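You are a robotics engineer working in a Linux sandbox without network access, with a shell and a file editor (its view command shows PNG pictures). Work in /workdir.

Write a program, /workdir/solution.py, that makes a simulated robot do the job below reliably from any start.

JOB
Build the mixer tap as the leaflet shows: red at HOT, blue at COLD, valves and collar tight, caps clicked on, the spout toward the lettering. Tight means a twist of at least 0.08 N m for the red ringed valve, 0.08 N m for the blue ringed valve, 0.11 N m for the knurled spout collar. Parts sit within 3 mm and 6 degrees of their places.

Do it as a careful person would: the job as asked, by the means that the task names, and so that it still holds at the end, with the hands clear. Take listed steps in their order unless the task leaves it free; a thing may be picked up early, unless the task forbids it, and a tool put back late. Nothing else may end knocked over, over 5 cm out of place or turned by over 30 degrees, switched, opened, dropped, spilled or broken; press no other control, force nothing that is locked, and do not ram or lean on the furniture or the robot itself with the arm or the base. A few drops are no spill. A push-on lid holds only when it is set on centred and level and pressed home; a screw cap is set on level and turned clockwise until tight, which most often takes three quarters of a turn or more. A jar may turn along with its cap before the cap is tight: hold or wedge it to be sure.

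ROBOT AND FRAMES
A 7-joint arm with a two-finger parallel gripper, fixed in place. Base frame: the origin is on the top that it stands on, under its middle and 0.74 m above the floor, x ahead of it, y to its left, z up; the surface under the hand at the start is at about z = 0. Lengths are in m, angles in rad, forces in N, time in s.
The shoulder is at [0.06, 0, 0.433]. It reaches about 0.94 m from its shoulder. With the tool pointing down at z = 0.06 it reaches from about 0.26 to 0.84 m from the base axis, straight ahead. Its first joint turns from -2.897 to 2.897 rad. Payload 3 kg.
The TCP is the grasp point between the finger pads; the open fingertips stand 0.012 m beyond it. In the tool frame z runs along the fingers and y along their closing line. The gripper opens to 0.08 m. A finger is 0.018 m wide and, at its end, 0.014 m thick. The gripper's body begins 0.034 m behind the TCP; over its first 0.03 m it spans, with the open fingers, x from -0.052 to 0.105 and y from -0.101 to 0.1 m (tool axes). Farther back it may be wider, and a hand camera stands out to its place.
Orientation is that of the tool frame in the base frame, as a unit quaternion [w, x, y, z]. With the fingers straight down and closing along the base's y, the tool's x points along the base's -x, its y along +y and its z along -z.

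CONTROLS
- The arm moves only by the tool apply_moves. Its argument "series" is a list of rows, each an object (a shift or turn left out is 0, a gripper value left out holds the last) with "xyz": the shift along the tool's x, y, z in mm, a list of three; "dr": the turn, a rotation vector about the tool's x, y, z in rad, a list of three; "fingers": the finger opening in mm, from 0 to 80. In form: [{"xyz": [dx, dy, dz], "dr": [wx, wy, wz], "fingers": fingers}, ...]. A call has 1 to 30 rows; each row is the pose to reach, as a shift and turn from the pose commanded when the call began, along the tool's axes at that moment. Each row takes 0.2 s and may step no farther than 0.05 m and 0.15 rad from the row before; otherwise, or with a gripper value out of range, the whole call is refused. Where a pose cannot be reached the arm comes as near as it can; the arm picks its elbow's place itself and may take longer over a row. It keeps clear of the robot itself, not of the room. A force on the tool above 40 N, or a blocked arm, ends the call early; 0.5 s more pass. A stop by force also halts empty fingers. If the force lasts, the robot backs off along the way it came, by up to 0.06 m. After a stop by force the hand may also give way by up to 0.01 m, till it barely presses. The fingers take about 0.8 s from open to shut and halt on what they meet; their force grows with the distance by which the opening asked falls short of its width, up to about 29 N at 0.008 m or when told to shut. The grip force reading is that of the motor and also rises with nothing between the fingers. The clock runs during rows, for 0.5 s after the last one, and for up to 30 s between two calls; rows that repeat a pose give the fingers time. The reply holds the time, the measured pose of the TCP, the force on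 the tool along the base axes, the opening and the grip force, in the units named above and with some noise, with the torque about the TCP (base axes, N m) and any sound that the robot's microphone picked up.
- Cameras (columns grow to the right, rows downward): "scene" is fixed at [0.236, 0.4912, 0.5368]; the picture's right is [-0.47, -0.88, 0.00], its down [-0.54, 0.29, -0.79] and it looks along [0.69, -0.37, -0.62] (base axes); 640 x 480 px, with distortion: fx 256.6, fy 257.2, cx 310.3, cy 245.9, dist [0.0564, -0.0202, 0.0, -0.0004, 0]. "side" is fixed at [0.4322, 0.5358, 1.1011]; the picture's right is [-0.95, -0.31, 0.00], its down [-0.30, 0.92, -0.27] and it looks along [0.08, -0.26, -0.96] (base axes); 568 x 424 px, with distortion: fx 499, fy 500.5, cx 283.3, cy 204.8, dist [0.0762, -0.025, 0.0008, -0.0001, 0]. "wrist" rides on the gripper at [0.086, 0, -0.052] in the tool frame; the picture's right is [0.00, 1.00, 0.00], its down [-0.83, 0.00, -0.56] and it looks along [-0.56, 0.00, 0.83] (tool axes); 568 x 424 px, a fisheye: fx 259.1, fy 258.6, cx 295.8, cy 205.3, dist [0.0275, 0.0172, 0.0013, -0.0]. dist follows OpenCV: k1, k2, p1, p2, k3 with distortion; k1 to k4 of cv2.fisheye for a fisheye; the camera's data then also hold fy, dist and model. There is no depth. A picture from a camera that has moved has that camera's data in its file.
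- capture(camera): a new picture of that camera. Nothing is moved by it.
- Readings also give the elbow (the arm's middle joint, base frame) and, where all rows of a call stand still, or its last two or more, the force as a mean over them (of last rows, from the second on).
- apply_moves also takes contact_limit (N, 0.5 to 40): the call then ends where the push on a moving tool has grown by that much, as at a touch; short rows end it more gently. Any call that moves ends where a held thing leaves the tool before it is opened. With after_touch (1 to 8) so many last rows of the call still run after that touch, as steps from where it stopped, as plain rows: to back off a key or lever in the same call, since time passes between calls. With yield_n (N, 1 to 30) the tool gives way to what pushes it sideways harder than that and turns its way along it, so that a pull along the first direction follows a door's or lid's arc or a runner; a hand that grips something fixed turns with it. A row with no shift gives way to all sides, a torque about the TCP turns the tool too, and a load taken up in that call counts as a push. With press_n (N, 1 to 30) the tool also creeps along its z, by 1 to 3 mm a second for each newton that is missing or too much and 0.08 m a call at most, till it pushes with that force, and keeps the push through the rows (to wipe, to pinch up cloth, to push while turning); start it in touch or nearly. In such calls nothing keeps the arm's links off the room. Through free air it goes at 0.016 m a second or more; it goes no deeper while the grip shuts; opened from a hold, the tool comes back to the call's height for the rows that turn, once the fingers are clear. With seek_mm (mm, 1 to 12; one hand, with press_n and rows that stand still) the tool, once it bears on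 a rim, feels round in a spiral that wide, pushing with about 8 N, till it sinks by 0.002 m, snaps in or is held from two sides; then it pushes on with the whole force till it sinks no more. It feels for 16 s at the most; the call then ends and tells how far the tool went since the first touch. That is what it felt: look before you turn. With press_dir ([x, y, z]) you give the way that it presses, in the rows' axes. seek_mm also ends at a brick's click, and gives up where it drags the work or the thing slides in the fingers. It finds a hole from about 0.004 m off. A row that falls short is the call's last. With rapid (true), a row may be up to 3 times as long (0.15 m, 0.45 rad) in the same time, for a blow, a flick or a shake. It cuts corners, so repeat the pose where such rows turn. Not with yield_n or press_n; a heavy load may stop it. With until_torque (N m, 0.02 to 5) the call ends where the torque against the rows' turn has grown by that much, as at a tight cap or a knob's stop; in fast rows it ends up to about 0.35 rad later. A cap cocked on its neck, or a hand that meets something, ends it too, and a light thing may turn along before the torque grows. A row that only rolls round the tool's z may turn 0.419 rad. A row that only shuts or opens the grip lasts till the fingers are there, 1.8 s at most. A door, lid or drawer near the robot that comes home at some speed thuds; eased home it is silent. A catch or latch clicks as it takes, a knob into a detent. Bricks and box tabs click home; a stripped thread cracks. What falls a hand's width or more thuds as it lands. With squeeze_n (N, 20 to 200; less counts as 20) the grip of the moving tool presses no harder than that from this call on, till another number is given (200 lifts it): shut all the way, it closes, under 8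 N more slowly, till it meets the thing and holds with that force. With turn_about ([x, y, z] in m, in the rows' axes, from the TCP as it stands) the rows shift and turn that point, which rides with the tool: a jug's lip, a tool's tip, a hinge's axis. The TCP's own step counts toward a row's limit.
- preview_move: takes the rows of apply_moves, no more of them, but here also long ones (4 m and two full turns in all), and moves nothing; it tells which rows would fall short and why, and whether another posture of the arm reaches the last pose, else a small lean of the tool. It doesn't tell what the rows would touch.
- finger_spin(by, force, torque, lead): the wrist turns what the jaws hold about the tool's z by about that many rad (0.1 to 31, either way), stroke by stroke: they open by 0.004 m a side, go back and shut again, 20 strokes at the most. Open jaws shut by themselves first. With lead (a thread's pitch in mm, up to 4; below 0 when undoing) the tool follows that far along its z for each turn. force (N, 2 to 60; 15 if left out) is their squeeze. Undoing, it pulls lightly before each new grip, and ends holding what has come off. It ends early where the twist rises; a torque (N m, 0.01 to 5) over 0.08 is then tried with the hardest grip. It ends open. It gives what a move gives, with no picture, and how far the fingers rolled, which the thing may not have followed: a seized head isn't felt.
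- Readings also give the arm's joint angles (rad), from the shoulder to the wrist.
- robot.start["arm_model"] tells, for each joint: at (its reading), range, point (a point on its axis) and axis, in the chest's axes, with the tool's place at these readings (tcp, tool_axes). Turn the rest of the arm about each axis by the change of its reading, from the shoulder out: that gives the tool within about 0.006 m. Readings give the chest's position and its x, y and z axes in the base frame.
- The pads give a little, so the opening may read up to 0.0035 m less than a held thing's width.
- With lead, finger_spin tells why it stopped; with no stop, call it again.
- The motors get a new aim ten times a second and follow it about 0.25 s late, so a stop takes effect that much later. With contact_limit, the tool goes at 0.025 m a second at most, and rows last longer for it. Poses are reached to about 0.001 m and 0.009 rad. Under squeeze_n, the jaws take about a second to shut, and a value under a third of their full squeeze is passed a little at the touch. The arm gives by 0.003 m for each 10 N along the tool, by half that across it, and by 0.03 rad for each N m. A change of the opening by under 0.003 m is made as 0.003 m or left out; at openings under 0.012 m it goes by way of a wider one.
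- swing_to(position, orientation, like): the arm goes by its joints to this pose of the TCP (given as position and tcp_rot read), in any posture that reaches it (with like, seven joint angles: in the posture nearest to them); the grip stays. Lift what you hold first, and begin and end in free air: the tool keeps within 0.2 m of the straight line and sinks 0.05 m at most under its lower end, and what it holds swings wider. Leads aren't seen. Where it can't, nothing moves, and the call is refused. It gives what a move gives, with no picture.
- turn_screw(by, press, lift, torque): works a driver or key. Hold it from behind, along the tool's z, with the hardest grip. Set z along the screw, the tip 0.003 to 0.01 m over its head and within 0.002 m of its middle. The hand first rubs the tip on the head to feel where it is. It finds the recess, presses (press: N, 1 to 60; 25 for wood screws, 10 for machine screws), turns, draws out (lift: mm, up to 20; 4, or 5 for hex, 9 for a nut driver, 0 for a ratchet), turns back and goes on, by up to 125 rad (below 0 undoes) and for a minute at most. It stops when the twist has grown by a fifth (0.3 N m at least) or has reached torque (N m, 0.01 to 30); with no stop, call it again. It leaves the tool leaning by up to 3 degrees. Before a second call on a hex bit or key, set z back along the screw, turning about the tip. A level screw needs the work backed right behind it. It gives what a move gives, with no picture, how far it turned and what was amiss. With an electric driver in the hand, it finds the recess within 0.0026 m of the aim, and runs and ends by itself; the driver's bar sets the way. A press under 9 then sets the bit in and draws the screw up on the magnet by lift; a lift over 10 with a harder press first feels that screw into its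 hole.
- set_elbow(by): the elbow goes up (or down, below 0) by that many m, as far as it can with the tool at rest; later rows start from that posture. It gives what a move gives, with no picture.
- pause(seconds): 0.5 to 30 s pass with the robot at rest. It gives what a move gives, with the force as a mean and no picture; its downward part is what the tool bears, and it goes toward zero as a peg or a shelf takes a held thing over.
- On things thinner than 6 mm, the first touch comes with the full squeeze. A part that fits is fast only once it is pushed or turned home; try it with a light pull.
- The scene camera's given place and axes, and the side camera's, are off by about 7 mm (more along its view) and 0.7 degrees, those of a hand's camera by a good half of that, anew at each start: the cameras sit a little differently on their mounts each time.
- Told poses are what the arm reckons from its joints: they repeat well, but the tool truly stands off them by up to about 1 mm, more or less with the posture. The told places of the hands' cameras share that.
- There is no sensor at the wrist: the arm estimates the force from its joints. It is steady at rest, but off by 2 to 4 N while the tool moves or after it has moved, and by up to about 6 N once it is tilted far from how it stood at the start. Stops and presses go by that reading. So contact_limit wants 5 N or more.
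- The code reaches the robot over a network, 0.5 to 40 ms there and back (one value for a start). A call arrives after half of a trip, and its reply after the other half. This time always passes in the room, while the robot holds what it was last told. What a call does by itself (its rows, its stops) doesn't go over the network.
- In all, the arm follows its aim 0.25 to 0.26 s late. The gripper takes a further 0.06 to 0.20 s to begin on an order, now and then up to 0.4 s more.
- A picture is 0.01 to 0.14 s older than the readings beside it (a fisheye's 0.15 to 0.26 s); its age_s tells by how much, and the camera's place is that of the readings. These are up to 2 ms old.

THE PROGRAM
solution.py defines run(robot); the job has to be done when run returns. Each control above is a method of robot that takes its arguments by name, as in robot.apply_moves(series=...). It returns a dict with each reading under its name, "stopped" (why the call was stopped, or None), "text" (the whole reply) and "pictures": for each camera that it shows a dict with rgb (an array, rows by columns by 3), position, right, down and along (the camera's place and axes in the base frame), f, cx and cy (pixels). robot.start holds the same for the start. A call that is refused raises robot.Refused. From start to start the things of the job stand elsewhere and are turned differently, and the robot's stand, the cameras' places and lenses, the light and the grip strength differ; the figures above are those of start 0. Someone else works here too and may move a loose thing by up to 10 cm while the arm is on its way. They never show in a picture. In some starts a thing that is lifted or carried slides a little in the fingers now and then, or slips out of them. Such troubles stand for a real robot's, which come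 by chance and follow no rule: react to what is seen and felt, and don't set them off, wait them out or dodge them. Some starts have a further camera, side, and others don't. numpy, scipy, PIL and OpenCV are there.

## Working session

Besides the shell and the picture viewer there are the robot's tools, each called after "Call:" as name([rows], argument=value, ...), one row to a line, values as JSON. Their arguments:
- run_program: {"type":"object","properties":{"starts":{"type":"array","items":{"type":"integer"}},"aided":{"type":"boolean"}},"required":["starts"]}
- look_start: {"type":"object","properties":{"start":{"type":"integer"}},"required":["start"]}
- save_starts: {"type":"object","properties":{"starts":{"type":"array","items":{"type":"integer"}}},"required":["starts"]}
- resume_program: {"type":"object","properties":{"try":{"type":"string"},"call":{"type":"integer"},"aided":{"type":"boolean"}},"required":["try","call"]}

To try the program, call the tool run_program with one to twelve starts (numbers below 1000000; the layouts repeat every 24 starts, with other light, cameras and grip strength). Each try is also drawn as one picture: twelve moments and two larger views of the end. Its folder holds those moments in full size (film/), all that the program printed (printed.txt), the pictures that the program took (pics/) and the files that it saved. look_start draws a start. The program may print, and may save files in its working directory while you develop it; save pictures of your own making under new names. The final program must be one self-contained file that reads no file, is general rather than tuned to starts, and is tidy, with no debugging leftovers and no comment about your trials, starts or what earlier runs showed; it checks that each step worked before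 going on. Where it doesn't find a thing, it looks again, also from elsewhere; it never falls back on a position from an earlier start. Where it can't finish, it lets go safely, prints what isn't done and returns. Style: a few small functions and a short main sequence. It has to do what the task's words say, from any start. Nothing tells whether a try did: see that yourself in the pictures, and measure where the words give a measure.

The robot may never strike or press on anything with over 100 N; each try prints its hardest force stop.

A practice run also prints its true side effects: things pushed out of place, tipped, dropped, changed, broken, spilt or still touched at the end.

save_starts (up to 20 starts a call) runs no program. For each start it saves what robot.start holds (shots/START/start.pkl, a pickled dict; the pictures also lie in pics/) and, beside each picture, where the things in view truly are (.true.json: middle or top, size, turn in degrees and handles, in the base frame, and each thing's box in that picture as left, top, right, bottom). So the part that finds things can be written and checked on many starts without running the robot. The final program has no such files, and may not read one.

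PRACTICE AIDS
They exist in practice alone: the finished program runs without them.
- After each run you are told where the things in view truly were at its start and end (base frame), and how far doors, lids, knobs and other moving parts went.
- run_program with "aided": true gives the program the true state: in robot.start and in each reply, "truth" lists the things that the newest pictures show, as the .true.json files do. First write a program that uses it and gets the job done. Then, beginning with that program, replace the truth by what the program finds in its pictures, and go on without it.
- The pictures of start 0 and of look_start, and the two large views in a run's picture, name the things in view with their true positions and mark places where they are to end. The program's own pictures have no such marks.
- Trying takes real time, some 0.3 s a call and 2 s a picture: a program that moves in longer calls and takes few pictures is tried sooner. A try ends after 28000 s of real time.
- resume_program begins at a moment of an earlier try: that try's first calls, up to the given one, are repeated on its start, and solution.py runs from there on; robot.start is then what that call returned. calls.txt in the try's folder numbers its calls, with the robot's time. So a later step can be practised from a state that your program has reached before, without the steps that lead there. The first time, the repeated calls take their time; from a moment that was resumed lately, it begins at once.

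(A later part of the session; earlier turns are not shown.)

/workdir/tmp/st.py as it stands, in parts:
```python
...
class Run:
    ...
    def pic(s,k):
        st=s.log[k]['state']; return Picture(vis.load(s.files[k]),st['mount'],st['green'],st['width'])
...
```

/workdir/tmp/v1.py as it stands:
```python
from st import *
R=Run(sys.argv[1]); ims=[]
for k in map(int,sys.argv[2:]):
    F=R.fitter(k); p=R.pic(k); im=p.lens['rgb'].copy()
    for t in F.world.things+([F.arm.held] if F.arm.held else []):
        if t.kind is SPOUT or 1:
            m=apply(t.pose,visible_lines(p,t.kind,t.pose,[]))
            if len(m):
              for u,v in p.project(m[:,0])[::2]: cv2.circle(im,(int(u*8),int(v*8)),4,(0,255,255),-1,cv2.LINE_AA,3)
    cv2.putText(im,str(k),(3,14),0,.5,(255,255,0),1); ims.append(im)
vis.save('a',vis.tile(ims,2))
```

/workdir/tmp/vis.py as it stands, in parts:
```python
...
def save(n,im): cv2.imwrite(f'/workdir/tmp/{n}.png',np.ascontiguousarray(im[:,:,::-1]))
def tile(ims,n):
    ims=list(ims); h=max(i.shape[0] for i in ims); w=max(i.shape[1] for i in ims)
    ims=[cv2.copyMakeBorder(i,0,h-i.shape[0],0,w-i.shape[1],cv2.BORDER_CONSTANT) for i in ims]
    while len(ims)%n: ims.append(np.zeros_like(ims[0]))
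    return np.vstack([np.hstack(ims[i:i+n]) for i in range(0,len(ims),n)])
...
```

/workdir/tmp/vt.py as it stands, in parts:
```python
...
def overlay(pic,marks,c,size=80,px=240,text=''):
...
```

Call:
run_program(starts=[72,73,74,75,76,77,78,79,80,81,82,83], aided=true)

```text
start 72: the program ran to its end; ended at 991 s after 535 calls; force stops 0; side effects: none; picture: runs/027_start72/film.png
truly, at the start (base frame, m): valve shroud middle [0.819, 0.31, 0.012], turned -178.0 degrees; cross handle middle [0.708, 0.452, 0.009], turned 49.0 degrees; valve shroud middle [0.316, 0.303, 0.012], turned -147.0 degrees; cross handle middle [0.381, 0.237, 0.009], turned 45.0 degrees; spout bush middle [0.459, 0.339, 0.02], turned -56.0 degrees; swan neck spout middle [0.522, -0.05, 0.106], turned -45.0 degrees; red ringed valve middle [0.735, 0.101, 0.011], turned -57.0 degrees; red handle cap middle [0.727, 0.381, 0.007], turned -12.0 degrees; blue ringed valve middle [0.631, 0.118, 0.011], turned -40.0 degrees; blue handle cap middle [0.415, -0.009, 0.007], turned -33.0 degrees; knurled spout collar middle [0.435, -0.167, 0.014], turned 111.0 degrees
truly, at the end (base frame, m): valve shroud middle [0.644, 0.262, 0.086], turned 152.0 degrees; cross handle middle [0.643, 0.262, 0.107], turned 44.0 degrees; valve shroud middle [0.516, 0.134, 0.086], turned -154.0 degrees; cross handle middle [0.516, 0.135, 0.107], turned 45.0 degrees; spout bush middle [0.58, 0.198, 0.071], turned -103.0 degrees; swan neck spout middle [0.537, 0.241, 0.163], turned -135.0 degrees; red ringed valve middle [0.643, 0.262, 0.089], turned 15.0 degrees; red handle cap middle [0.643, 0.262, 0.123], turned -12.0 degrees; blue ringed valve middle [0.516, 0.134, 0.089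], turned -63.0 degrees; blue handle cap middle [0.516, 0.134, 0.123], turned -17.0 degrees; knurled spout collar middle [0.58, 0.198, 0.082], turned 117.0 degrees
Trying again: the blue valve slipped out of the fingers
Trying again: the blue valve is not where it was
Trying again: the shroud slipped out of the fingers
The tap is built. | cpu 89

start 73: the program ran to its end; ended at 896 s after 466 calls; force stops 0; side effects: none; picture: runs/027_start73/film.png
truly, at the start (base frame, m): valve shroud middle [0.524, 0.169, 0.012], turned 124.0 degrees; cross handle middle [0.521, -0.006, 0.009], turned 56.0 degrees; valve shroud middle [0.583, 0.556, 0.012], turned 102.0 degrees; cross handle middle [0.649, 0.272, 0.009], turned 119.0 degrees; spout bush middle [0.334, 0.095, 0.02], turned 143.0 degrees; swan neck spout middle [0.468, 0.545, 0.106], turned 135.0 degrees; red ringed valve middle [0.388, 0.395, 0.011], turned -32.0 degrees; red handle cap middle [0.267, 0.078, 0.007], turned 152.0 degrees; blue ringed valve middle [0.429, 0.44, 0.011], turned -20.0 degrees; blue handle cap middle [0.57, 0.478, 0.007], turned 1.0 degrees; knurled spout collar middle [0.725, 0.439, 0.014], turned -168.0 degrees
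truly, at the end (base frame, m): valve shroud middle [0.347, 0.233, 0.086], turned 153.0 degrees; cross handle middle [0.346, 0.233, 0.107], turned 45.0 degrees; valve shroud middle [0.474, 0.36, 0.086], turned 162.0 degrees; cross handle middle [0.474, 0.361, 0.107], turned 135.0 degrees; spout bush middle [0.41, 0.297, 0.07], turned 169.0 degrees; swan neck spout middle [0.454, 0.255, 0.163], turned 45.0 degrees; red ringed valve middle [0.347, 0.233, 0.089], turned -135.0 degrees; red handle cap middle [0.347, 0.233, 0.123], turned 152.0 degrees; blue ringed valve middle [0.474, 0.361, 0.089], turned -91.0 degrees; blue handle cap middle [0.474, 0.361, 0.123], turned 46.0 degrees; knurled spout collar middle [0.41, 0.297, 0.082], turned 125.0 degrees
Trying again: there is no room to grip the blue valve
Trying again: the collar is not where it was
The tap is built. | cpu 84

start 74: the program ran to its end; ended at 921 s after 471 calls; force stops 0; side effects: none; picture: runs/027_start74/film.png
truly, at the start (base frame, m): valve shroud middle [0.468, 0.34, 0.012], turned 32.0 degrees; cross handle middle [0.839, 0.177, 0.009], turned 109.0 degrees; valve shroud middle [0.331, -0.104, 0.012], turned 106.0 degrees; cross handle middle [0.354, 0.216, 0.009], turned 94.0 degrees; spout bush middle [0.639, 0.379, 0.02], turned -57.0 degrees; swan neck spout middle [0.558, -0.086, 0.106], turned -45.0 degrees; red ringed valve middle [0.705, -0.039, 0.011], turned 94.0 degrees; red handle cap middle [0.778, 0.4, 0.007], turned 37.0 degrees; blue ringed valve middle [0.622, 0.05, 0.011], turned -40.0 degrees; blue handle cap middle [0.485, -0.023, 0.007], turned 147.0 degrees; knurled spout collar middle [0.356, -0.009, 0.014], turned 111.0 degrees
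truly, at the end (base frame, m): valve shroud middle [0.679, 0.226, 0.086], turned 1.0 degrees; cross handle middle [0.679, 0.226, 0.107], turned 47.0 degrees; valve shroud middle [0.552, 0.099, 0.086], turned 136.0 degrees; cross handle middle [0.552, 0.099, 0.107], turned 44.0 degrees; spout bush middle [0.615, 0.163, 0.07], turned -86.0 degrees; swan neck spout middle [0.573, 0.206, 0.163], turned -136.0 degrees; red ringed valve middle [0.679, 0.226, 0.089], turned 14.0 degrees; red handle cap middle [0.679, 0.226, 0.123], turned 23.0 degrees; blue ringed valve middle [0.552, 0.099, 0.089], turned 45.0 degrees; blue handle cap middle [0.552, 0.099, 0.123], turned 161.0 degrees; knurled spout collar middle [0.615, 0.163, 0.082], turned 126.0 degrees
The tap is built. | cpu 93

start 75: the program ran to its end; ended at 949 s after 492 calls; force stops 2, the hardest at 40 N; side effects: none; picture: runs/027_start75/film.png
truly, at the start (base frame, m): valve shroud middle [0.758, -0.303, 0.012], turned 28.0 degrees; cross handle middle [0.796, -0.166, 0.009], turned -180.0 degrees; valve shroud middle [0.09, -0.317, 0.012], turned -116.0 degrees; cross handle middle [0.221, -0.255, 0.009], turned -111.0 degrees; spout bush middle [0.616, -0.102, 0.02], turned -88.0 degrees; swan neck spout middle [0.234, -0.405, 0.106], turned -90.0 degrees; red ringed valve middle [0.545, -0.377, 0.011], turned 37.0 degrees; red handle cap middle [0.577, -0.147, 0.007], turned 140.0 degrees; blue ringed valve middle [0.416, -0.446, 0.011], turned 87.0 degrees; blue handle cap middle [0.221, -0.324, 0.007], turned 103.0 degrees; knurled spout collar middle [0.124, -0.215, 0.014], turned -28.0 degrees
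truly, at the end (base frame, m): valve shroud middle [0.54, -0.27, 0.086], turned 88.0 degrees; cross handle middle [0.54, -0.27, 0.107], turned -179.0 degrees; valve shroud middle [0.36, -0.27, 0.086], turned -42.0 degrees; cross handle middle [0.36, -0.271, 0.107], turned 178.0 degrees; spout bush middle [0.45, -0.271, 0.07], turned -134.0 degrees; swan neck spout middle [0.449, -0.21, 0.163], turned -180.0 degrees; red ringed valve middle [0.54, -0.27, 0.089], turned -119.0 degrees; red handle cap middle [0.54, -0.27, 0.123], turned 125.0 degrees; blue ringed valve middle [0.36, -0.27, 0.089], turned -135.0 degrees; blue handle cap middle [0.36, -0.27, 0.123], turned 133.0 degrees; knurled spout collar middle [0.45, -0.27, 0.082], turned 17.0 degrees
Trying again: the hand met something
The tap is built. | cpu 83

start 76: the program ran to its end; ended at 1846 s after 1051 calls; force stops 0; side effects: none; picture: runs/027_start76/film.png
truly, at the start (base frame, m): valve shroud middle [0.404, 0.18, 0.012], turned -82.0 degrees; cross handle middle [0.489, 0.085, 0.009], turned -51.0 degrees; valve shroud middle [0.696, 0.094, 0.012], turned -75.0 degrees; cross handle middle [0.658, 0.005, 0.009], turned -176.0 degrees; spout bush middle [0.269, 0.252, 0.02], turned -36.0 degrees; swan neck spout middle [0.816, 0.355, 0.106], turned 90.0 degrees; red ringed valve middle [0.52, 0.407, 0.011], turned 117.0 degrees; red handle cap middle [0.366, 0.365, 0.007], turned -136.0 degrees; blue ringed valve middle [0.698, 0.402, 0.011], turned -115.0 degrees; blue handle cap middle [0.847, 0.185, 0.007], turned 124.0 degrees; knurled spout collar middle [0.825, 0.002, 0.014], turned 76.0 degrees; leaflet middle [0.515, 0.547, 0.133], turned -1.0 degrees
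truly, at the end (base frame, m): valve shroud middle [0.51, 0.219, 0.086], turned -99.0 degrees; cross handle middle [0.51, 0.22, 0.107], turned 0.0 degrees; valve shroud middle [0.69, 0.221, 0.086], turned -62.0 degrees; cross handle middle [0.69, 0.22, 0.107], turned 179.0 degrees; spout bush middle [0.6, 0.22, 0.07], turned 41.0 degrees; swan neck spout middle [0.816, 0.355, 0.106], turned 90.0 degrees; red ringed valve middle [0.51, 0.22, 0.089], turned 7.0 degrees; red handle cap middle [0.51, 0.22, 0.123], turned -151.0 degrees; blue ringed valve middle [0.69, 0.22, 0.089], turned -156.0 degrees; blue handle cap middle [0.69, 0.22, 0.123], turned 106.0 degrees; knurled spout collar middle [0.519, 0.021, 0.014], turned -164.0 degrees
Trying again: the collar does not go on
Trying again: the collar does not go on
Trying again: the collar does not go on
Stopped: the collar does not go on. Not done: collar, spout | cpu 135

start 77: the program ran to its end; ended at 906 s after 496 calls; force stops 0; side effects: none; picture: runs/027_start77/film.png
truly, at the start (base frame, m): valve shroud middle [0.456, 0.039, 0.012], turned -152.0 degrees; cross handle middle [0.275, 0.305, 0.009], turned -148.0 degrees; valve shroud middle [0.544, 0.061, 0.012], turned -57.0 degrees; cross handle middle [0.74, 0.133, 0.009], turned -86.0 degrees; spout bush middle [0.409, 0.102, 0.02], turned -21.0 degrees; swan neck spout middle [0.716, 0.355, 0.106], turned 90.0 degrees; red ringed valve middle [0.465, 0.399, 0.011], turned 93.0 degrees; red handle cap middle [0.275, 0.167, 0.007], turned -114.0 degrees; blue ringed valve middle [0.531, 0.31, 0.011], turned -90.0 degrees; blue handle cap middle [0.775, 0.266, 0.007], turned 148.0 degrees; knurled spout collar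 middle [0.792, 0.031, 0.014], turned -42.0 degrees
truly, at the end (base frame, m): valve shroud middle [0.41, 0.221, 0.086], turned -122.0 degrees; cross handle middle [0.41, 0.22, 0.107], turned 179.0 degrees; valve shroud middle [0.59, 0.22, 0.086], turned -43.0 degrees; cross handle middle [0.59, 0.22, 0.107], turned -89.0 degrees; spout bush middle [0.5, 0.22, 0.07], turned -25.0 degrees; swan neck spout middle [0.501, 0.16, 0.163], turned 1.0 degrees; red ringed valve middle [0.41, 0.22, 0.089], turned 8.0 degrees; red handle cap middle [0.41, 0.22, 0.123], turned -129.0 degrees; blue ringed valve middle [0.59, 0.22, 0.089], turned -135.0 degrees; blue handle cap middle [0.59, 0.22, 0.123], turned 118.0 degrees; knurled spout collar middle [0.5, 0.22, 0.082], turned 8.0 degrees
Trying again: the handle slipped out of the fingers
The tap is built. | cpu 77

start 78: the program ran to its end; ended at 930 s after 487 calls; force stops 0; side effects: none; picture: runs/027_start78/film.png
truly, at the start (base frame, m): valve shroud middle [0.405, 0.422, 0.012], turned -67.0 degrees; cross handle middle [0.728, 0.254, 0.009], turned -144.0 degrees; valve shroud middle [0.288, -0.028, 0.012], turned 125.0 degrees; cross handle middle [0.353, 0.221, 0.009], turned 129.0 degrees; spout bush middle [0.786, 0.437, 0.02], turned -52.0 degrees; swan neck spout middle [0.452, -0.121, 0.106], turned -45.0 degrees; red ringed valve middle [0.646, 0.116, 0.011], turned 81.0 degrees; red handle cap middle [0.762, 0.37, 0.007], turned -35.0 degrees; blue ringed valve middle [0.545, 0.037, 0.011], turned -63.0 degrees; blue handle cap middle [0.378, -0.072, 0.007], turned 106.0 degrees; knurled spout collar middle [0.299, -0.187, 0.014], turned -61.0 degrees; leaflet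 middle [0.789, -0.073, 0.133], turned -137.0 degrees
truly, at the end (base frame, m): valve shroud middle [0.573, 0.191, 0.086], turned -82.0 degrees; cross handle middle [0.446, 0.064, 0.107], turned -135.0 degrees; valve shroud middle [0.446, 0.063, 0.086], turned 140.0 degrees; cross handle middle [0.573, 0.191, 0.107], turned 135.0 degrees; spout bush middle [0.509, 0.127, 0.071], turned 170.0 degrees; swan neck spout middle [0.468, 0.172, 0.163], turned -137.0 degrees; red ringed valve middle [0.573, 0.191, 0.089], turned -122.0 degrees; red handle cap middle [0.573, 0.191, 0.123], turned -20.0 degrees; blue ringed valve middle [0.445, 0.064, 0.089], turned -108.0 degrees; blue handle cap middle [0.445, 0.064, 0.123], turned 106.0 degrees; knurled spout collar middle [0.509, 0.127, 0.082], turned -16.0 degrees
Trying again: the red valve is not where it was
The tap is built. | cpu 81

start 79: the program ran to its end; ended at 970 s after 538 calls; force stops 0; side effects: none; picture: runs/027_start79/film.png
truly, at the start (base frame, m): valve shroud middle [0.776, 0.122, 0.012], turned 138.0 degrees; cross handle middle [0.577, 0.389, 0.009], turned 174.0 degrees; valve shroud middle [0.396, -0.196, 0.012], turned 7.0 degrees; cross handle middle [0.522, 0.291, 0.009], turned 74.0 degrees; spout bush middle [0.827, 0.328, 0.02], turned -136.0 degrees; swan neck spout middle [0.522, -0.121, 0.106], turned -45.0 degrees; red ringed valve middle [0.704, 0.06, 0.051], turned -135.0 degrees; red handle cap middle [0.841, 0.286, 0.007], turned -146.0 degrees; blue ringed valve middle [0.7, -0.013, 0.011], turned 117.0 degrees; blue handle cap middle [0.362, 0.029, 0.007], turned -126.0 degrees; knurled spout collar middle [0.328, 0.099, 0.014], turned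 -161.0 degrees
truly, at the end (base frame, m): valve shroud middle [0.644, 0.191, 0.086], turned 108.0 degrees; cross handle middle [0.517, 0.064, 0.107], turned 137.0 degrees; valve shroud middle [0.517, 0.064, 0.086], turned 37.0 degrees; cross handle middle [0.644, 0.191, 0.107], turned 45.0 degrees; spout bush middle [0.58, 0.127, 0.071], turned 105.0 degrees; swan neck spout middle [0.537, 0.171, 0.162], turned -135.0 degrees; red ringed valve middle [0.643, 0.191, 0.089], turned -90.0 degrees; red handle cap middle [0.643, 0.191, 0.123], turned 153.0 degrees; blue ringed valve middle [0.516, 0.064, 0.089], turned -97.0 degrees; blue handle cap middle [0.516, 0.064, 0.123], turned -142.0 degrees; knurled spout collar middle [0.58, 0.127, 0.082], turned -160.0 degrees
Trying again: the spout does not go on
The tap is built. | cpu 83

start 80: the program ran to its end; ended at 997 s after 510 calls; force stops 1, the hardest at 40 N; side effects: none; picture: runs/027_start80/film.png
truly, at the start (base frame, m): valve shroud middle [0.11, 0.45, 0.012], turned 42.0 degrees; cross handle middle [0.189, 0.141, 0.009], turned -91.0 degrees; valve shroud middle [0.734, 0.361, 0.012], turned -5.0 degrees; cross handle middle [0.499, 0.175, 0.009], turned 81.0 degrees; spout bush middle [0.403, 0.158, 0.02], turned 150.0 degrees; swan neck spout middle [0.616, 0.455, 0.106], turned 90.0 degrees; red ringed valve middle [0.39, 0.512, 0.011], turned 111.0 degrees; red handle cap middle [0.145, 0.286, 0.007], turned 101.0 degrees; blue ringed valve middle [0.442, 0.516, 0.011], turned -56.0 degrees; blue handle cap middle [0.661, 0.389, 0.007], turned -42.0 degrees; knurled spout collar middle [0.657, 0.302, 0.014], turned 27.0 degrees; leaflet middle [0.331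, 0.653, 0.133], turned -4.0 degrees
truly, at the end (base frame, m): valve shroud middle [0.31, 0.321, 0.086], turned 43.0 degrees; cross handle middle [0.49, 0.32, 0.107], turned -86.0 degrees; valve shroud middle [0.49, 0.32, 0.086], turned 86.0 degrees; cross handle middle [0.31, 0.32, 0.107], turned 90.0 degrees; spout bush middle [0.4, 0.321, 0.07], turned 150.0 degrees; swan neck spout middle [0.4, 0.259, 0.162], turned 0.0 degrees; red ringed valve middle [0.31, 0.32, 0.089], turned 15.0 degrees; red handle cap middle [0.31, 0.32, 0.123], turned 32.0 degrees; blue ringed valve middle [0.49, 0.32, 0.089], turned -105.0 degrees; blue handle cap middle [0.49, 0.32, 0.123], turned -88.0 degrees; knurled spout collar middle [0.4, 0.32, 0.082], turned 13.0 degrees
Trying again: the hand met something
Trying again: the hand met something
Trying again: the red cap does not click on
The tap is built. | cpu 77

start 81: the program ran to its end; ended at 774 s after 404 calls; force stops 0; side effects: none; picture: runs/027_start81/film.png
truly, at the start (base frame, m): valve shroud middle [0.813, 0.085, 0.012], turned -178.0 degrees; cross handle middle [0.432, 0.345, 0.009], turned -116.0 degrees; valve shroud middle [0.462, 0.208, 0.012], turned -86.0 degrees; cross handle middle [0.345, 0.051, 0.009], turned 52.0 degrees; spout bush middle [0.631, 0.313, 0.02], turned -161.0 degrees; swan neck spout middle [0.522, -0.121, 0.106], turned -45.0 degrees; red ringed valve middle [0.755, 0.035, 0.011], turned -74.0 degrees; red handle cap middle [0.756, 0.241, 0.007], turned 173.0 degrees; blue ringed valve middle [0.691, -0.032, 0.011], turned 109.0 degrees; blue handle cap middle [0.405, 0.006, 0.007], turned -71.0 degrees; knurled spout collar middle [0.43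, -0.076, 0.014], turned 36.0 degrees
truly, at the end (base frame, m): valve shroud middle [0.644, 0.191, 0.086], turned -118.0 degrees; cross handle middle [0.432, 0.345, 0.009], turned -116.0 degrees; valve shroud middle [0.462, 0.208, 0.012], turned -86.0 degrees; cross handle middle [0.345, 0.051, 0.009], turned 52.0 degrees; spout bush middle [0.631, 0.313, 0.02], turned -161.0 degrees; swan neck spout middle [0.522, -0.121, 0.106], turned -45.0 degrees; red ringed valve middle [0.643, 0.191, 0.089], turned -136.0 degrees; red handle cap middle [0.756, 0.241, 0.007], turned 173.0 degrees; blue ringed valve middle [0.516, 0.064, 0.089], turned -90.0 degrees; blue handle cap middle [0.405, 0.006, 0.007], turned -71.0 degrees; knurled spout collar middle [0.415, -0.099, 0.014], turned 78.0 degrees
Trying again: the shroud cannot be fitted the way it is held
Trying again: the shroud cannot be fitted the way it is held
Trying again: the shroud cannot be fitted the way it is held
Stopped: the shroud cannot be fitted the way it is held. Not done: shroud at COLD, handle at HOT, handle at COLD, red cap at HOT, blue cap at COLD, bush, collar, spout | cpu 85

start 82: the program ran to its end; ended at 958 s after 505 calls; force stops 0; side effects: none; picture: runs/027_start82/film.png
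truly, at the start (base frame, m): valve shroud middle [0.241, 0.072, 0.012], turned 129.0 degrees; cross handle middle [0.359, 0.125, 0.009], turned -63.0 degrees; valve shroud middle [0.833, 0.002, 0.012], turned 47.0 degrees; cross handle middle [0.646, -0.019, 0.009], turned -143.0 degrees; spout bush middle [0.503, -0.015, 0.02], turned 148.0 degrees; swan neck spout middle [0.816, 0.255, 0.106], turned 90.0 degrees; red ringed valve middle [0.615, 0.307, 0.011], turned 55.0 degrees; red handle cap middle [0.29, 0.213, 0.007], turned 149.0 degrees; blue ringed valve middle [0.63, 0.255, 0.051], turned 0.0 degrees; blue handle cap middle [0.851, 0.147, 0.007], turned -161.0 degrees; knurled spout collar middle [0.857, 0.2, 0.014], turned -7.0 degrees; leaflet middle [0.47, 0.45, 0.133], turned -1.0 degrees
truly, at the end (base frame, m): valve shroud middle [0.51, 0.12, 0.086], turned 114.0 degrees; cross handle middle [0.51, 0.12, 0.107], turned -90.0 degrees; valve shroud middle [0.69, 0.12, 0.086], turned 91.0 degrees; cross handle middle [0.69, 0.12, 0.107], turned -91.0 degrees; spout bush middle [0.6, 0.12, 0.07], turned 162.0 degrees; swan neck spout middle [0.601, 0.06, 0.163], turned 1.0 degrees; red ringed valve middle [0.51, 0.12, 0.089], turned 127.0 degrees; red handle cap middle [0.51, 0.12, 0.123], turned 133.0 degrees; blue ringed valve middle [0.69, 0.12, 0.089], turned -14.0 degrees; blue handle cap middle [0.69, 0.12, 0.123], turned 154.0 degrees; knurled spout collar middle [0.6, 0.12, 0.082], turned -21.0 degrees
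Trying again: the red valve slipped out of the fingers
The tap is built. | cpu 83

start 83: the program ran to its end; ended at 865 s after 430 calls; force stops 0; side effects: none; picture: runs/027_start83/film.png
truly, at the start (base frame, m): valve shroud middle [0.16, 0.534, 0.012], turned 166.0 degrees; cross handle middle [0.343, 0.631, 0.009], turned 57.0 degrees; valve shroud middle [0.163, 0.376, 0.012], turned -138.0 degrees; cross handle middle [0.186, 0.102, 0.009], turned 134.0 degrees; spout bush middle [0.276, 0.749, 0.02], turned 54.0 degrees; swan neck spout middle [0.455, 0.084, 0.106], turned 0.0 degrees; red ringed valve middle [0.507, 0.331, 0.011], turned -150.0 degrees; red handle cap middle [0.303, 0.531, 0.007], turned 13.0 degrees; blue ringed valve middle [0.501, 0.292, 0.011], turned -159.0 degrees; blue handle cap middle [0.3, 0.069, 0.007], turned -29.0 degrees; knurled spout collar middle [0.245, -0.033, 0.014], turned 137.0 degrees; leaflet middle [0.66, 0.441, 0.133], turned -86.0 degrees
truly, at the end (base frame, m): valve shroud middle [0.32, 0.39, 0.086], turned 165.0 degrees; cross handle middle [0.32, 0.39, 0.107], turned 0.0 degrees; valve shroud middle [0.32, 0.21, 0.086], turned -166.0 degrees; cross handle middle [0.32, 0.21, 0.107], turned 178.0 degrees; spout bush middle [0.32, 0.3, 0.07], turned 100.0 degrees; swan neck spout middle [0.26, 0.3, 0.163], turned -90.0 degrees; red ringed valve middle [0.32, 0.39, 0.089], turned 0.0 degrees; red handle cap middle [0.32, 0.39, 0.123], turned -17.0 degrees; blue ringed valve middle [0.32, 0.21, 0.089], turned 165.0 degrees; blue handle cap middle [0.32, 0.21, 0.123], turned 1.0 degrees; knurled spout collar middle [0.32, 0.3, 0.082], turned -163.0 degrees
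Trying again: the shroud is not where it was
The tap is built. | cpu 79
```

```bash
cd /workdir; python3 tmp/dig.py 027_start7[2-57-9] 027_start8[023] | cut -c1-900
```

```text
## 027_start72 
 >blue valve at COLD 68: [17]event call 68 126.0 thud stopped in row 4: the held thing left the tool; the commanded pose is now the measured one [560. 459. 169; [17]! blue valve slipped out of the fingers; 
 >blue valve at COLD 291: [30]! blue valve is not where it was; 
 >blue valve at COLD 307: [38]miss -0.9,-0.2,6.6 t46; [39]hand 0.0 [ 0.8 0. -0. ] [-0.1 0.1 0.1]; [40]miss 0.3,0.5,12.5 t46; [40]event call 188 380.2 None stopped in row 8: it sank and bears again, or is held from two sides; the commanded pose i [525. 134. 90; [40]seek [-0.3 -0.1 -0.8] stoppe; 
 >shroud at COLD 511: [51]event call 250 529.0 None stopped in row 2: the held thing left the tool; the commanded pose is now the measured one [316. 303. 77; [51]! shroud slipped out of the fingers; 
 >red cap at HOT 713: [85]miss 0.6,0.2,3.2 t10; 
 >spout 943: [109]The tap is built.; [109]end [('spout', 5, -135.0, 56)];
## 027_start73 
 >red valve at HOT 74: [11]plan inf 11.2; [11]slide plan 3.3; [12]slid [-17.1 -16.6 0.1] [-17.8 -17.7 0. ]; 
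 >blue valve at COLD 253: [24]plan inf inf; [24]slide plan 11.3; [24]!re is no room to grip the blue valve; 
 >blue valve at COLD 267: [25]plan inf inf; [25]slide plan 6.5; [26]slid [-47.8 -47.7 0.1] [-49.7 -49.6 0. ]; 
 >shroud at COLD 498: [49]height -3.0 0.48; 
 >collar 707: [82]refit 0.02; [82]! collar is not where it was; 
 >collar 729: [83]found collar 0.01 [724. 436. 16.]; 
 >spout 854: [96]The tap is built.; [96]end [('spout', 5, 45.0, 57)];
## 027_start74 
 >red valve at HOT 222: [22]plan inf inf; [22]slide plan 8.7; [23]slid [ 7.4 6.3 -0. ] [6.9 7. 0. ]; [24]found red valve 0.0 [705. -31. 10.]; [25]plan inf inf; [25]slide plan 6.9; [26]slid [16.4 16. -0.3] [15.9 16.3 0. ]; [27]found red valve 0.0 [716. -19. 10.]; [29]plan inf inf; [29]slide plan 6.2; [30]slid [13.1 6.2 -0.4] [12.2 6.3 0. ]; 
 >spout 869: [95]miss 0.1,-1.6,2.9 t17; [96]The tap is built.; [96]end [('spout', 4, -136.0, 57)];
## 027_start75 
 >blue valve at COLD 70: [18]miss -0.7,-0.2,6.7 t48; [20]miss -0.1,0.0,11.7 t49; [20]event call 82 145.8 None stopped in row 8: it sank and bears again, or is held from two sides; the commanded pose i [ 364. -274. 9; [20]seek [-2.1 -0.1 -0.3] stoppe; 
 >red valve at HOT 234: [24]slide plan 0.1; [25]event call 114 254.2 None stopped in row 3: the force on the tool passed its limit at 40 N (the readings are from af [ 548. -374. ; [25]! hand met something; [25]event call 115 255.0 None stopped in row 1: the force on the tool passed its limit at 40 N (the readings are from af [ 547. -374. ; 
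 >red valve at HOT 256: [34]miss 0.4,-0.3,6.6 t78; 
 >bush 702: [85]miss 0.3,0.1,27.6 t1; 
 >spout 900: [102]The tap is built.; [102]end [('spout', 4, -180.0, 57)];
## 027_start77 
 >blue valve at COLD 219: [29]miss -1.1,0.0,6.8 t77; 
 >handle at HOT 472: [49]event call 241 490.0 thud stopped in row 5: the held thing left the tool; the commanded pose is now the measured one [310. 292. 14; [49]! handle slipped out of the fingers; 
 >bush 670: [83]miss -0.4,0.5,29.9 t1; [85]miss 0.3,-0.2,30.8 t1; [85]event call 414 707.1 None stopped in row 8: it sank and bears again, or is held from two sides; the commanded pose i [501. 220. 94; [85]seek [-0.8 -0.8 0.9] stoppe; 
 >spout 869: [101]The tap is built.; [101]end [('spout', 4, 1.0, 57)];
## 027_start78 
 >blue valve at COLD 70: [11]plan inf inf; [11]slide plan 2.9; [12]slid [1.3 1. 0.4] [-0.3 -0.1 0. ]; [20]miss -0.4,0.2,13.0 t47; [22]miss -0.9,0.2,13.2 t46; [22]event call 94 166.6 None stopped in row 8: it sank and bears again, or is held from two sides; the commanded pose i [451. 64. 91.]; [22]seek [-3.2 -0.1 -0.6] stoppe; [23]hand 0.28 [ 0. -0.6 -1.1] [-0.1 0.1 0.1]; 
 >red valve at HOT 250: [26]plan inf inf; [26]slide plan 0.2; [27]slid [56.1 -0.4 0.1] [ 1.001e+02 -1.000e-01 0.000e+00]; [28]found red valve 0.0 [739. 117. 10.]; [30]! red valve is not where it was; 
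 >red valve at HOT 290: [34]miss -0.9,1.0,7.2 t66; [35]hand 0.0 [-0. 0.4 -0. ] [-0.2 0.3 0.4]; [36]miss -0.6,0.4,7.8 t66; [36]event call 168 335.6 None stopped in row 8: it sank and bears again, or is held from two sides; the commanded pose i [578. 188. 91; [36]seek [-1. 1.4 0.2] stoppe; [37]hand 0.0 [-0.5 -0. 0.5] [-0. 0.1 0. ]; 
 >handle at HOT 501: [55]miss -0.3,-0.0,23.4 t1; 
 >spout 876: [97]The tap is built.; [97]end [('spout', 5, -137.0, 57)];
## 027_start79 
 >blue valve at COLD 190: [26]hand 0.24 [ 0.1 -0.2 -0. ] [ 0. 0.1 -0. ]; 
 >red cap at HOT 545: [65]plan inf inf; [65]slide plan 5.5; [66]refit 0.0; [66]slid [-90.9 38.1 -0.6] [-92.4 38.3 0. ]; 
 >spout 779: [90]miss -0.2,-0.1,30.9 t9; [92]miss -0.1,-1.8,30.8 t9; [94]miss 1.1,-0.5,30.3 t8; [96]miss 1.1,-0.6,30.3 t8; [98]miss -0.4,-0.9,30.2 t9; [98]! spout does not go on; [99]hand 0.6 [ 7.8 -0.2 -0.5] [0.1 2.3 0.3]; 
 >spout 909: [104]hand 0.66 [11.6 2.6 -0.4] [-0.8 3.5 0.3]; [105]miss -1.5,-0.4,4.2 t7; [107]miss -0.3,-1.2,3.9 t6; [108]The tap is built.; [108]end [('spout', 5, -135.0, 56)];
## 027_start80 
 >blue valve at COLD 234: [22]plan inf inf; [22]slide plan 1.7; [23]slid [-98. -0.3 0.4] [-99.8 -0. 0. ]; [25]event call 112 273.3 None stopped in row 2: the force on the tool passed its limit at 40 N (the readings are from af [344. 518. 13; [25]! hand met something; 
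 >blue cap at COLD 593: [62]event call 309 635.9 None stopped in row 1: the arm was blocked (forearm on something outside); the commanded pose i [668. 395. 28; [62]! hand met something; 
 >red cap at HOT 639: [67]heard None 117.4; [67]heard None 117.3; [67]heard None 115.2; [67]! red cap does not click on; [67]event call 340 690.9 pop [520. 122. 48.]; [67]travel short 0 None None [ -1.16 0.55 -11.92] [ 0.06 0.69 0.15 2.28 0.03 0.3 -2.46]; 
 >spout 954: [99]The tap is built.; [99]end [('spout', 5, 0.0, 56)];
## 027_start82 
 >red valve at HOT 206: [18]plan inf 10.0; [18]slide plan 1.6; [19]slid [-5.9 9. 0.4] [-8.6 8.5 0. ]; [25]event call 123 272.2 None stopped in row 2: the held thing left the tool; the commanded pose is now the measured one [399. -76. 76; [25]! red valve slipped out of the fingers; 
 >bush 662: [78]miss -0.3,-0.3,29.1 t1; [80]miss -0.4,-0.2,29.6 t1; [80]event call 399 704.3 None stopped in row 8: it sank and bears again, or is held from two sides; the commanded pose i [601. 119. 93; [80]seek [-1.4 -0.7 0. ] stoppe; 
 >collar 710: [83]plan inf inf; [83]slide plan 7.4; [84]slid [ 0.7 -0.2 -3.2] [ 0. -100. 0.]; [85]plan inf inf; [85]slide plan 7.1; [86]slid [ 0.7 -98.1 -3.4] [ 0. -100. 0.]; 
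 >spout 915: [99]The tap is built.; [99]end [('spout', 4, 1.0, 57)];
## 027_start83 
 >shroud at COLD 445: [40]refit 0.0; [40]! shroud is not where it was; 
 >shroud at COLD 459: [41]found shroud 0.0 [164. 373. 14.]; 
 >spout 811: [90]The tap is built.; [90]end [('spout', 4, -90.0, 57)];
```

```bash
cd /workdir; grep -n -A42 "== collar" runs/027_start76/log.txt | head -48 | cut -c1-150 | sed 's/DBG //'; echo; grep -n -A16 "== shroud" runs/027_start81/log.txt | head -44 | cut -c1-150 | sed 's/DBG //'
```

```text
172:== collar 802.6
173-[93][94]found collar 0.62 [825.   2.  16.]
174-plan 0.4 inf
175-[95]refit collar 0.76 [ 0.2 -0.   0. ]
176-grip collar 40.6 42 cost 0.4 tilt 10 [ 0.3  1.3 -0.4  1.1  0.4  0.6  0.4]
177-[96]hand 0.65 [ 0.2  0.5 -0.2] [ 0.2 -0.1 -0. ]
178-event apply_moves call 489 830.6 None stopped in row 4: the held thing left the tool; the commanded pose is now the measured one [828.   2. 16
179-Trying again: the collar slipped out of the fingers
180:== collar 834.6
181-[97][98][99][100][101][102]new collar [ 746. -102.   16.] 0.57
182-[103]found collar 0.76 [ 746. -102.   16.]
183-plan 0.1 inf
184-[104]refit collar 0.54 [-0.8  3.2  0. ]
185-grip collar 41.7 42 cost 0.1 tilt 0 [-0.   1.1 -0.1  1.4  0.2  0.6 -1.8]
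186-[105]hand 0.54 [ 2.4 -0.8 -3.7] [0.3 0.6 0. ]
187-[106]hand 0.54 [ 0.7  0.1 -0.4] [-0.2  0.   0. ]
188-aim [0.3 0.1 0.5]
189-foot [-0.1  0.3 19.7] tilt 1 [ 0.4  0.7  0.   2.   0.   0.4 -2. ]
190-[107]hand 0.55 [-0.   0.1  0.1] [ 0.1 -0.2  0. ]
191-[108]hand 0.56 [-0.  -0.2  0.2] [-0.2 -0.  -0. ]
192-aim [0.1 0.1 0.3]
193-foot [ 0.6 -0.3 19.7] tilt 0 [ 0.4  0.7  0.   2.  -0.   0.4 -2. ]
194-seek [-1.8  0.7 19.3] None
195-[109]hand 0.57 [ 0.1 -0.1 -0.1] [-0.2  0.6  0. ]
196-[110]hand 0.55 [-0.1  0.5 -0.3] [ 0.  -0.2  0. ]
197-aim [-0.2  0.1  0.5]
198-foot [ 0.5  0.  19.6] tilt 1 [ 0.3  0.7  0.1  2.  -0.   0.4 -1.9]
199-seek [-1.8  0.4 19.4] None
200-[111]hand 0.55 [ 0.4 -0.2 -0.3] [-0.1  0.1 -0. ]
201-[112]hand 0.53 [ 0.4  0.2 -0.4] [ 0.  -0.2  0. ]
202-aim [ 0.1 -0.1  0.3]
203-foot [ 0.  -0.2 20.4] tilt 1 [ 0.3  0.7  0.1  2.  -0.1  0.4 -1.9]
204-seek [-0.7 -3.  20.2] None
205-[113]hand 0.56 [-0.2 -0.3  0.1] [-0.1 -0.  -0. ]
206-[114]hand 0.55 [-0.4 -0.  -0.2] [ 0.1 -0.2 -0. ]
207-aim [0.1 0.1 0.4]
208-foot [-0.3  0.6 20.1] tilt 1 [ 0.3  0.7  0.1  2.  -0.1  0.4 -1.9]
209-seek [-2.6  1.2 19.9] None
210-[115]hand 0.56 [ 0.6 -0.  -0.2] [-0.1  0.4  0. ]
211-Trying again: the collar does not go on
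212-[116]hand 0.53 [-0.3  0.3 -0.2] [0.2 0.1 0. ]
213:== collar 1013.3
214-[117]found collar 0.72 [520.  21.  16.]
215-plan 0.1 inf
216-[118]refit collar 0.52 [-0.8  1.6  0. ]
217-grip collar 41.7 42 cost 0.1 tilt 0 [ 0.   0.7  0.   2.4 -0.   0.  -1.5]
218-[119]hand 0.51 [ 0.5 -0.1 -3.4] [-0.2  0.1 -0. ]
219-[120]hand 0.57 [ 0.5 -0.7 -0.2] [0.  0.4 0. ]

52:== shroud at HOT 402.5
53-[33]found shroud 0.86 [814.  85.  14.]
54-plan 2.3 inf
55-[34]refit shroud 0.76 [ 0.2 -0.2  0. ]
56-grip shroud 39.5 40 cost 2.3 tilt 0 [ 0.2  1.4 -0.1  0.9  0.2  0.9  0.6]
57-[35]hand 0.63 [ 0.4 -0.  -0.1] [ 0.1 -0.5 -0. ]
58-[36]hand 0.62 [ 0.8 -0.5 -0.1] [ 0.1  0.3 -0. ]
59-aim [ 0.1  0.2 -0.2]
60-foot [ 0.3 -0.7  0.3] tilt 0 [ 0.3  0.8  0.   1.9 -0.   0.5 -0.2]
61-[37]hand 0.61 [-0.2 -0.1 -0.2] [-0.2 -0.2 -0. ]
62-[38]aim [ 0.4 -0.1 -0.2]
63-height 1.0 0.62
64:== shroud at COLD 440.4
65-[39][40]found shroud 0.46 [432. -79.  14.]
66-plan 2.0 inf
67-[41]refit shroud 0.45 [-0.9  1.6  0. ]
68-grip shroud 41.2 40 cost 2.0 tilt 0 [-0.2  0.7  0.   2.6  0.  -0.2  0.6]
69-[42]hand 0.52 [ 5.7  0.4 -5.8] [ 0.  -0.1  0. ]
70-Trying again: the shroud cannot be fitted the way it is held
71-[43]hand 0.53 [-0.4 -0.3 -0. ] [-0. -0. -0.]
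72:== shroud at COLD 481.2
73-[44][45]found shroud 0.48 [ 415. -102.   14.]
74-plan 2.3 inf
75-[46]refit shroud 0.47 [-1.3 -1.3  0. ]
76-grip shroud 41.6 40 cost 2.3 tilt 0 [-0.3  0.7 -0.   2.6 -0.1 -0.2 -0.2]
77-[47]hand 0.53 [ 4.5 -1.  -5.8] [ 0.1 -0.1  0. ]
78-Trying again: the shroud cannot be fitted the way it is held
79-[48]hand 0.54 [-0.2  0.   0. ] [ 0.1 -0.1  0. ]
80:== shroud at COLD 525.2
81-[49][50]found shroud 0.48 [414. -99.  14.]
82-plan 2.1 inf
83-[51]refit shroud 0.44 [0.3 0.6 0. ]
84-grip shroud 41.2 40 cost 2.1 tilt 0 [-0.2  0.7 -0.1  2.6 -0.4 -0.2 -2.8]
85-[52]hand 0.55 [ 5.2 -0.2 -5.9] [-0.2 -0.2 -0. ]
86-Trying again: the shroud cannot be fitted the way it is held
87-[53]hand 0.54 [ 0.5  0.2 -0.4] [0.  0.1 0. ]
88:== shroud at COLD 563.6
89-[54][55]found shroud 0.49 [407. -99.  14.]
90-plan 2.0 inf
91-[56]refit shroud 0.45 [-0.5  0.1  0. ]
92-grip shroud 41.2 40 cost 2.0 tilt 0 [-0.3  0.7  0.1  2.6  0.5 -0.2  0.1]
93-[57]hand 0.51 [ 5.6 -0.3 -5.5] [-0.  -0.2 -0. ]
94-Trying again: the shroud cannot be fitted the way it is held
95-[58]hand 0.55 [ 0.2 -0.2 -0.3] [-0.  0. -0.]
```

```bash
cd /workdir/tmp; cat > v2.py <<'EOF'
from st import *
ims=[]
for spec in sys.argv[1:]:
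    run,k,name=spec.split(':'); R=Run(run); k=int(k); p=R.pic(k)
    T=[t for t in R.log[k]['truth'] if name in t['name']]; t=min(T,key=lambda t:norm(np.array(t['centre'])*1000-p.eye))
    ims.append(overlay(p,[],np.array(t['centre'])*1000,70,210,f"{run[-2:]} {k} {name} t{t['tilt']}"))
vis.save('a',vis.tile(ims,5))
EOF
python3 v2.py 027_start76:94:collar 027_start76:95:collar 027_start76:96:collar 027_start76:103:collar 027_start76:104:collar 027_start76:105:collar 027_start81:39:collar 027_start81:40:collar 027_start81:41:collar 027_start81:33:shroud; head -12 ../runs/027_start81/log.txt | cut -c1-100
```

```text
[0][1][2][3][4][5][6][7][8][9][10]DBG new red cap [756. 241.   8.] 0.77
DBG new shroud [814.  85.  14.] 0.76
DBG new bush [631. 313.  20.] 0.74
DBG new shroud [462. 207.  14.] 0.72
DBG new blue cap [405.   5.   8.] 0.72
DBG new handle [432. 344.   9.] 0.58
DBG new red valve [762.  36.  10.] 0.55
DBG new handle [345.  51.   9.] 0.54
DBG new shroud [430. -76.  14.] 0.51
DBG new blue valve [684. -35.  10.] 0.4
DBG == red valve at HOT 74.4
[11]DBG found red valve 0.69 [763.  36.  10.]
```

View /workdir/tmp/a.png

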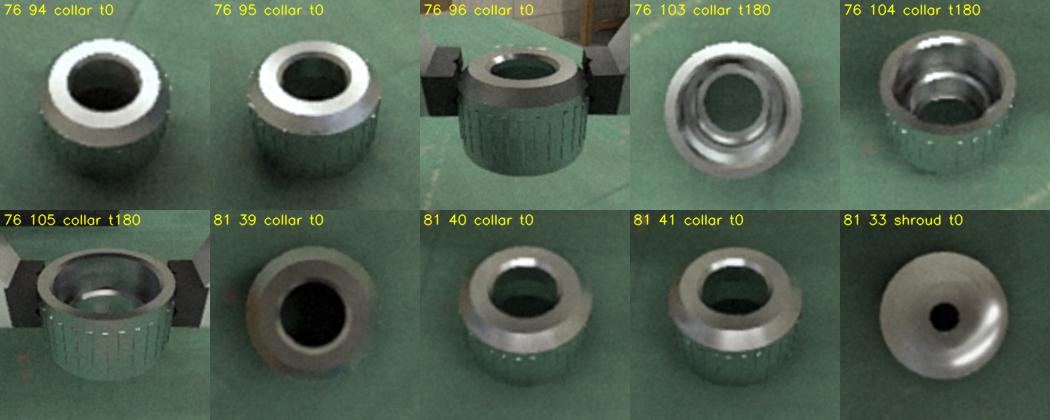

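```bash
cd /workdir
f(){ grep -A$3 -F "[$2]" runs/027_start$1/log.txt | cut -c1-190 | sed 's/DBG //'; echo; }; f 75 24 8; sed -n 111,116p runs/027_start75/calls.txt | tr '\n' ';'; echo; f 80 24 6; f 80 61 22; f 79 89 22
```

```text
[24]found red valve 0.55 [ 541. -371.   10.]
plan inf 7.7
slide plan 0.1
[25]refit red valve 0.57 [-0.1 -0.2  0. ]
event apply_moves call 114 254.2 None stopped in row 3: the force on the tool passed its limit at 40 N (the readings are from af [ 548. -374.   34.]
Trying again: the hand met something
event apply_moves call 115 255.0 None stopped in row 1: the force on the tool passed its limit at 40 N (the readings are from af [ 547. -374.   34.]
== red valve at HOT 256.9
[26][27]found red valve 0.59 [ 546. -373.   10.]

111 250.8 s apply_moves;112 252.3 s apply_moves;113 253.0 s apply_moves;114 254.2 s apply_moves;115 255.0 s apply_moves;116 255.9 s apply_moves;
[24]found blue valve 0.63 [353. 521.  10.]
plan inf 1.4
[25]refit blue valve 0.61 [-0.5 -0.2  0. ]
event apply_moves call 112 273.3 None stopped in row 2: the force on the tool passed its limit at 40 N (the readings are from af [344. 518.  13.]
Trying again: the hand met something
== blue valve at COLD 275.9
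[26]found blue valve 0.65 [353. 521.  10.]

[61]found blue cap 0.77 [662. 388.   8.]
plan 0.8 inf
[62]refit blue cap 0.8 [-0.4  0.   0. ]
event apply_moves call 309 635.9 None stopped in row 1: the arm was blocked (forearm on something outside); the commanded pose i [668. 395.  28.]
Trying again: the hand met something
== red cap at HOT 639.0
[63]found red cap 0.81 [145. 286.   8.]
plan 0.8 inf
[64]refit red cap 0.8 [0.4 0.1 0. ]
grip red cap 19.8 21 cost 0.8 tilt 10 [ 1.1  0.7 -0.   2.7 -0.7 -0.1 -2.4]
[65]hand 0.66 [-0.9  1.1 -0.2] [ 0.  -0.7 -0. ]
[66]hand 0.59 [ 0.4 -0.3 -0.4] [-0.1 -0.5  0. ]
aim [0.5 0.8 0.1]
foot [-0.2 -0.8 -0.9] tilt 9 [ 0.4  0.4  0.4  2.6 -0.4  0.4 -2.8]
[67]hand 0.59 [ 0.6 -0.2 -0.5] [ 0.  -0.3 -0. ]
heard None 117.4
heard None 117.3
heard None 115.2
Trying again: the red cap does not click on
event apply_moves call 340 690.9 pop  [520. 122.  48.]
travel short 0 None None [ -1.16   0.55 -11.92] [ 0.06  0.69  0.15  2.28  0.03  0.3  -2.46]
[68]hand 0.68 [-0.5 -0.1 -1.1] [-0.1 -0.2  0. ]
== blue cap at COLD 709.6

[89]hand 0.65 [ 5.2 -0.8  0. ] [ 0.2  1.5 -0.5]
[90]aim [ 0.1  0.2 -0.3]
foot [-0.2 -0.1 30.9] tilt 9 [ 0.4  0.1 -0.1  2.4 -0.2  0.6 -1.8]
[91]hand 0.65 [-0.1  0.   0.2] [ 0.  -0.  -0.2]
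[92]aim [ 0.3  0.1 -0.3]
foot [-0.1 -1.8 30.8] tilt 9 [ 0.4  0.1 -0.1  2.4 -0.2  0.6 -1.8]
[93]hand 0.66 [0.2 0.6 0.1] [-0.1  0.   0. ]
[94]aim [ 0.1  0.2 -0.2]
foot [ 1.1 -0.5 30.3] tilt 8 [ 0.4  0.1 -0.1  2.4 -0.2  0.6 -1.8]
[95]hand 0.65 [0.2 0.6 0.1] [-0.3  0.1 -0.2]
[96]aim [ 0.1  0.3 -0.3]
foot [ 1.1 -0.6 30.3] tilt 8 [ 0.4  0.1 -0.1  2.4 -0.2  0.6 -1.8]
[97]hand 0.65 [-0.4  0.7  0.1] [-0.2 -0.1 -0.2]
[98]aim [ 0.3  0.1 -0.2]
foot [-0.4 -0.9 30.2] tilt 9 [ 0.4  0.1 -0.   2.4 -0.2  0.6 -1.8]
Trying again: the spout does not go on
[99]hand 0.6 [ 7.8 -0.2 -0.5] [0.1 2.3 0.3]
[100]aim [ 0.1  0.2 -0.1]
foot [-0.2 -0.6  2. ] tilt 7 [ 0.2  0.3 -0.4  2.5  0.5  0.4  1.7]
== spout 909.0
[101]refit spout 0.6 [-0.9 -0.5 -0.2]
plan 0.8 inf
[102]refit spout 0.6 [-0.4 -0.3 -0.7]
```

```bash
cd /workdir/tmp; python3 - <<'EOF'
import subprocess,cv2,numpy as np
ims=[]
for run,ks in(('027_start75',(25,)),('027_start80',(25,)),('027_start80',(62,)),('027_start79',(92,))):
    subprocess.run(['python3','v1.py',run,*map(str,ks)]); ims.append(cv2.imread('a.png')[:,:568])
cv2.imwrite('a.png',np.vstack([np.hstack(ims[:2]),np.hstack(ims[2:])]))
EOF
```

```text
(no output)
```

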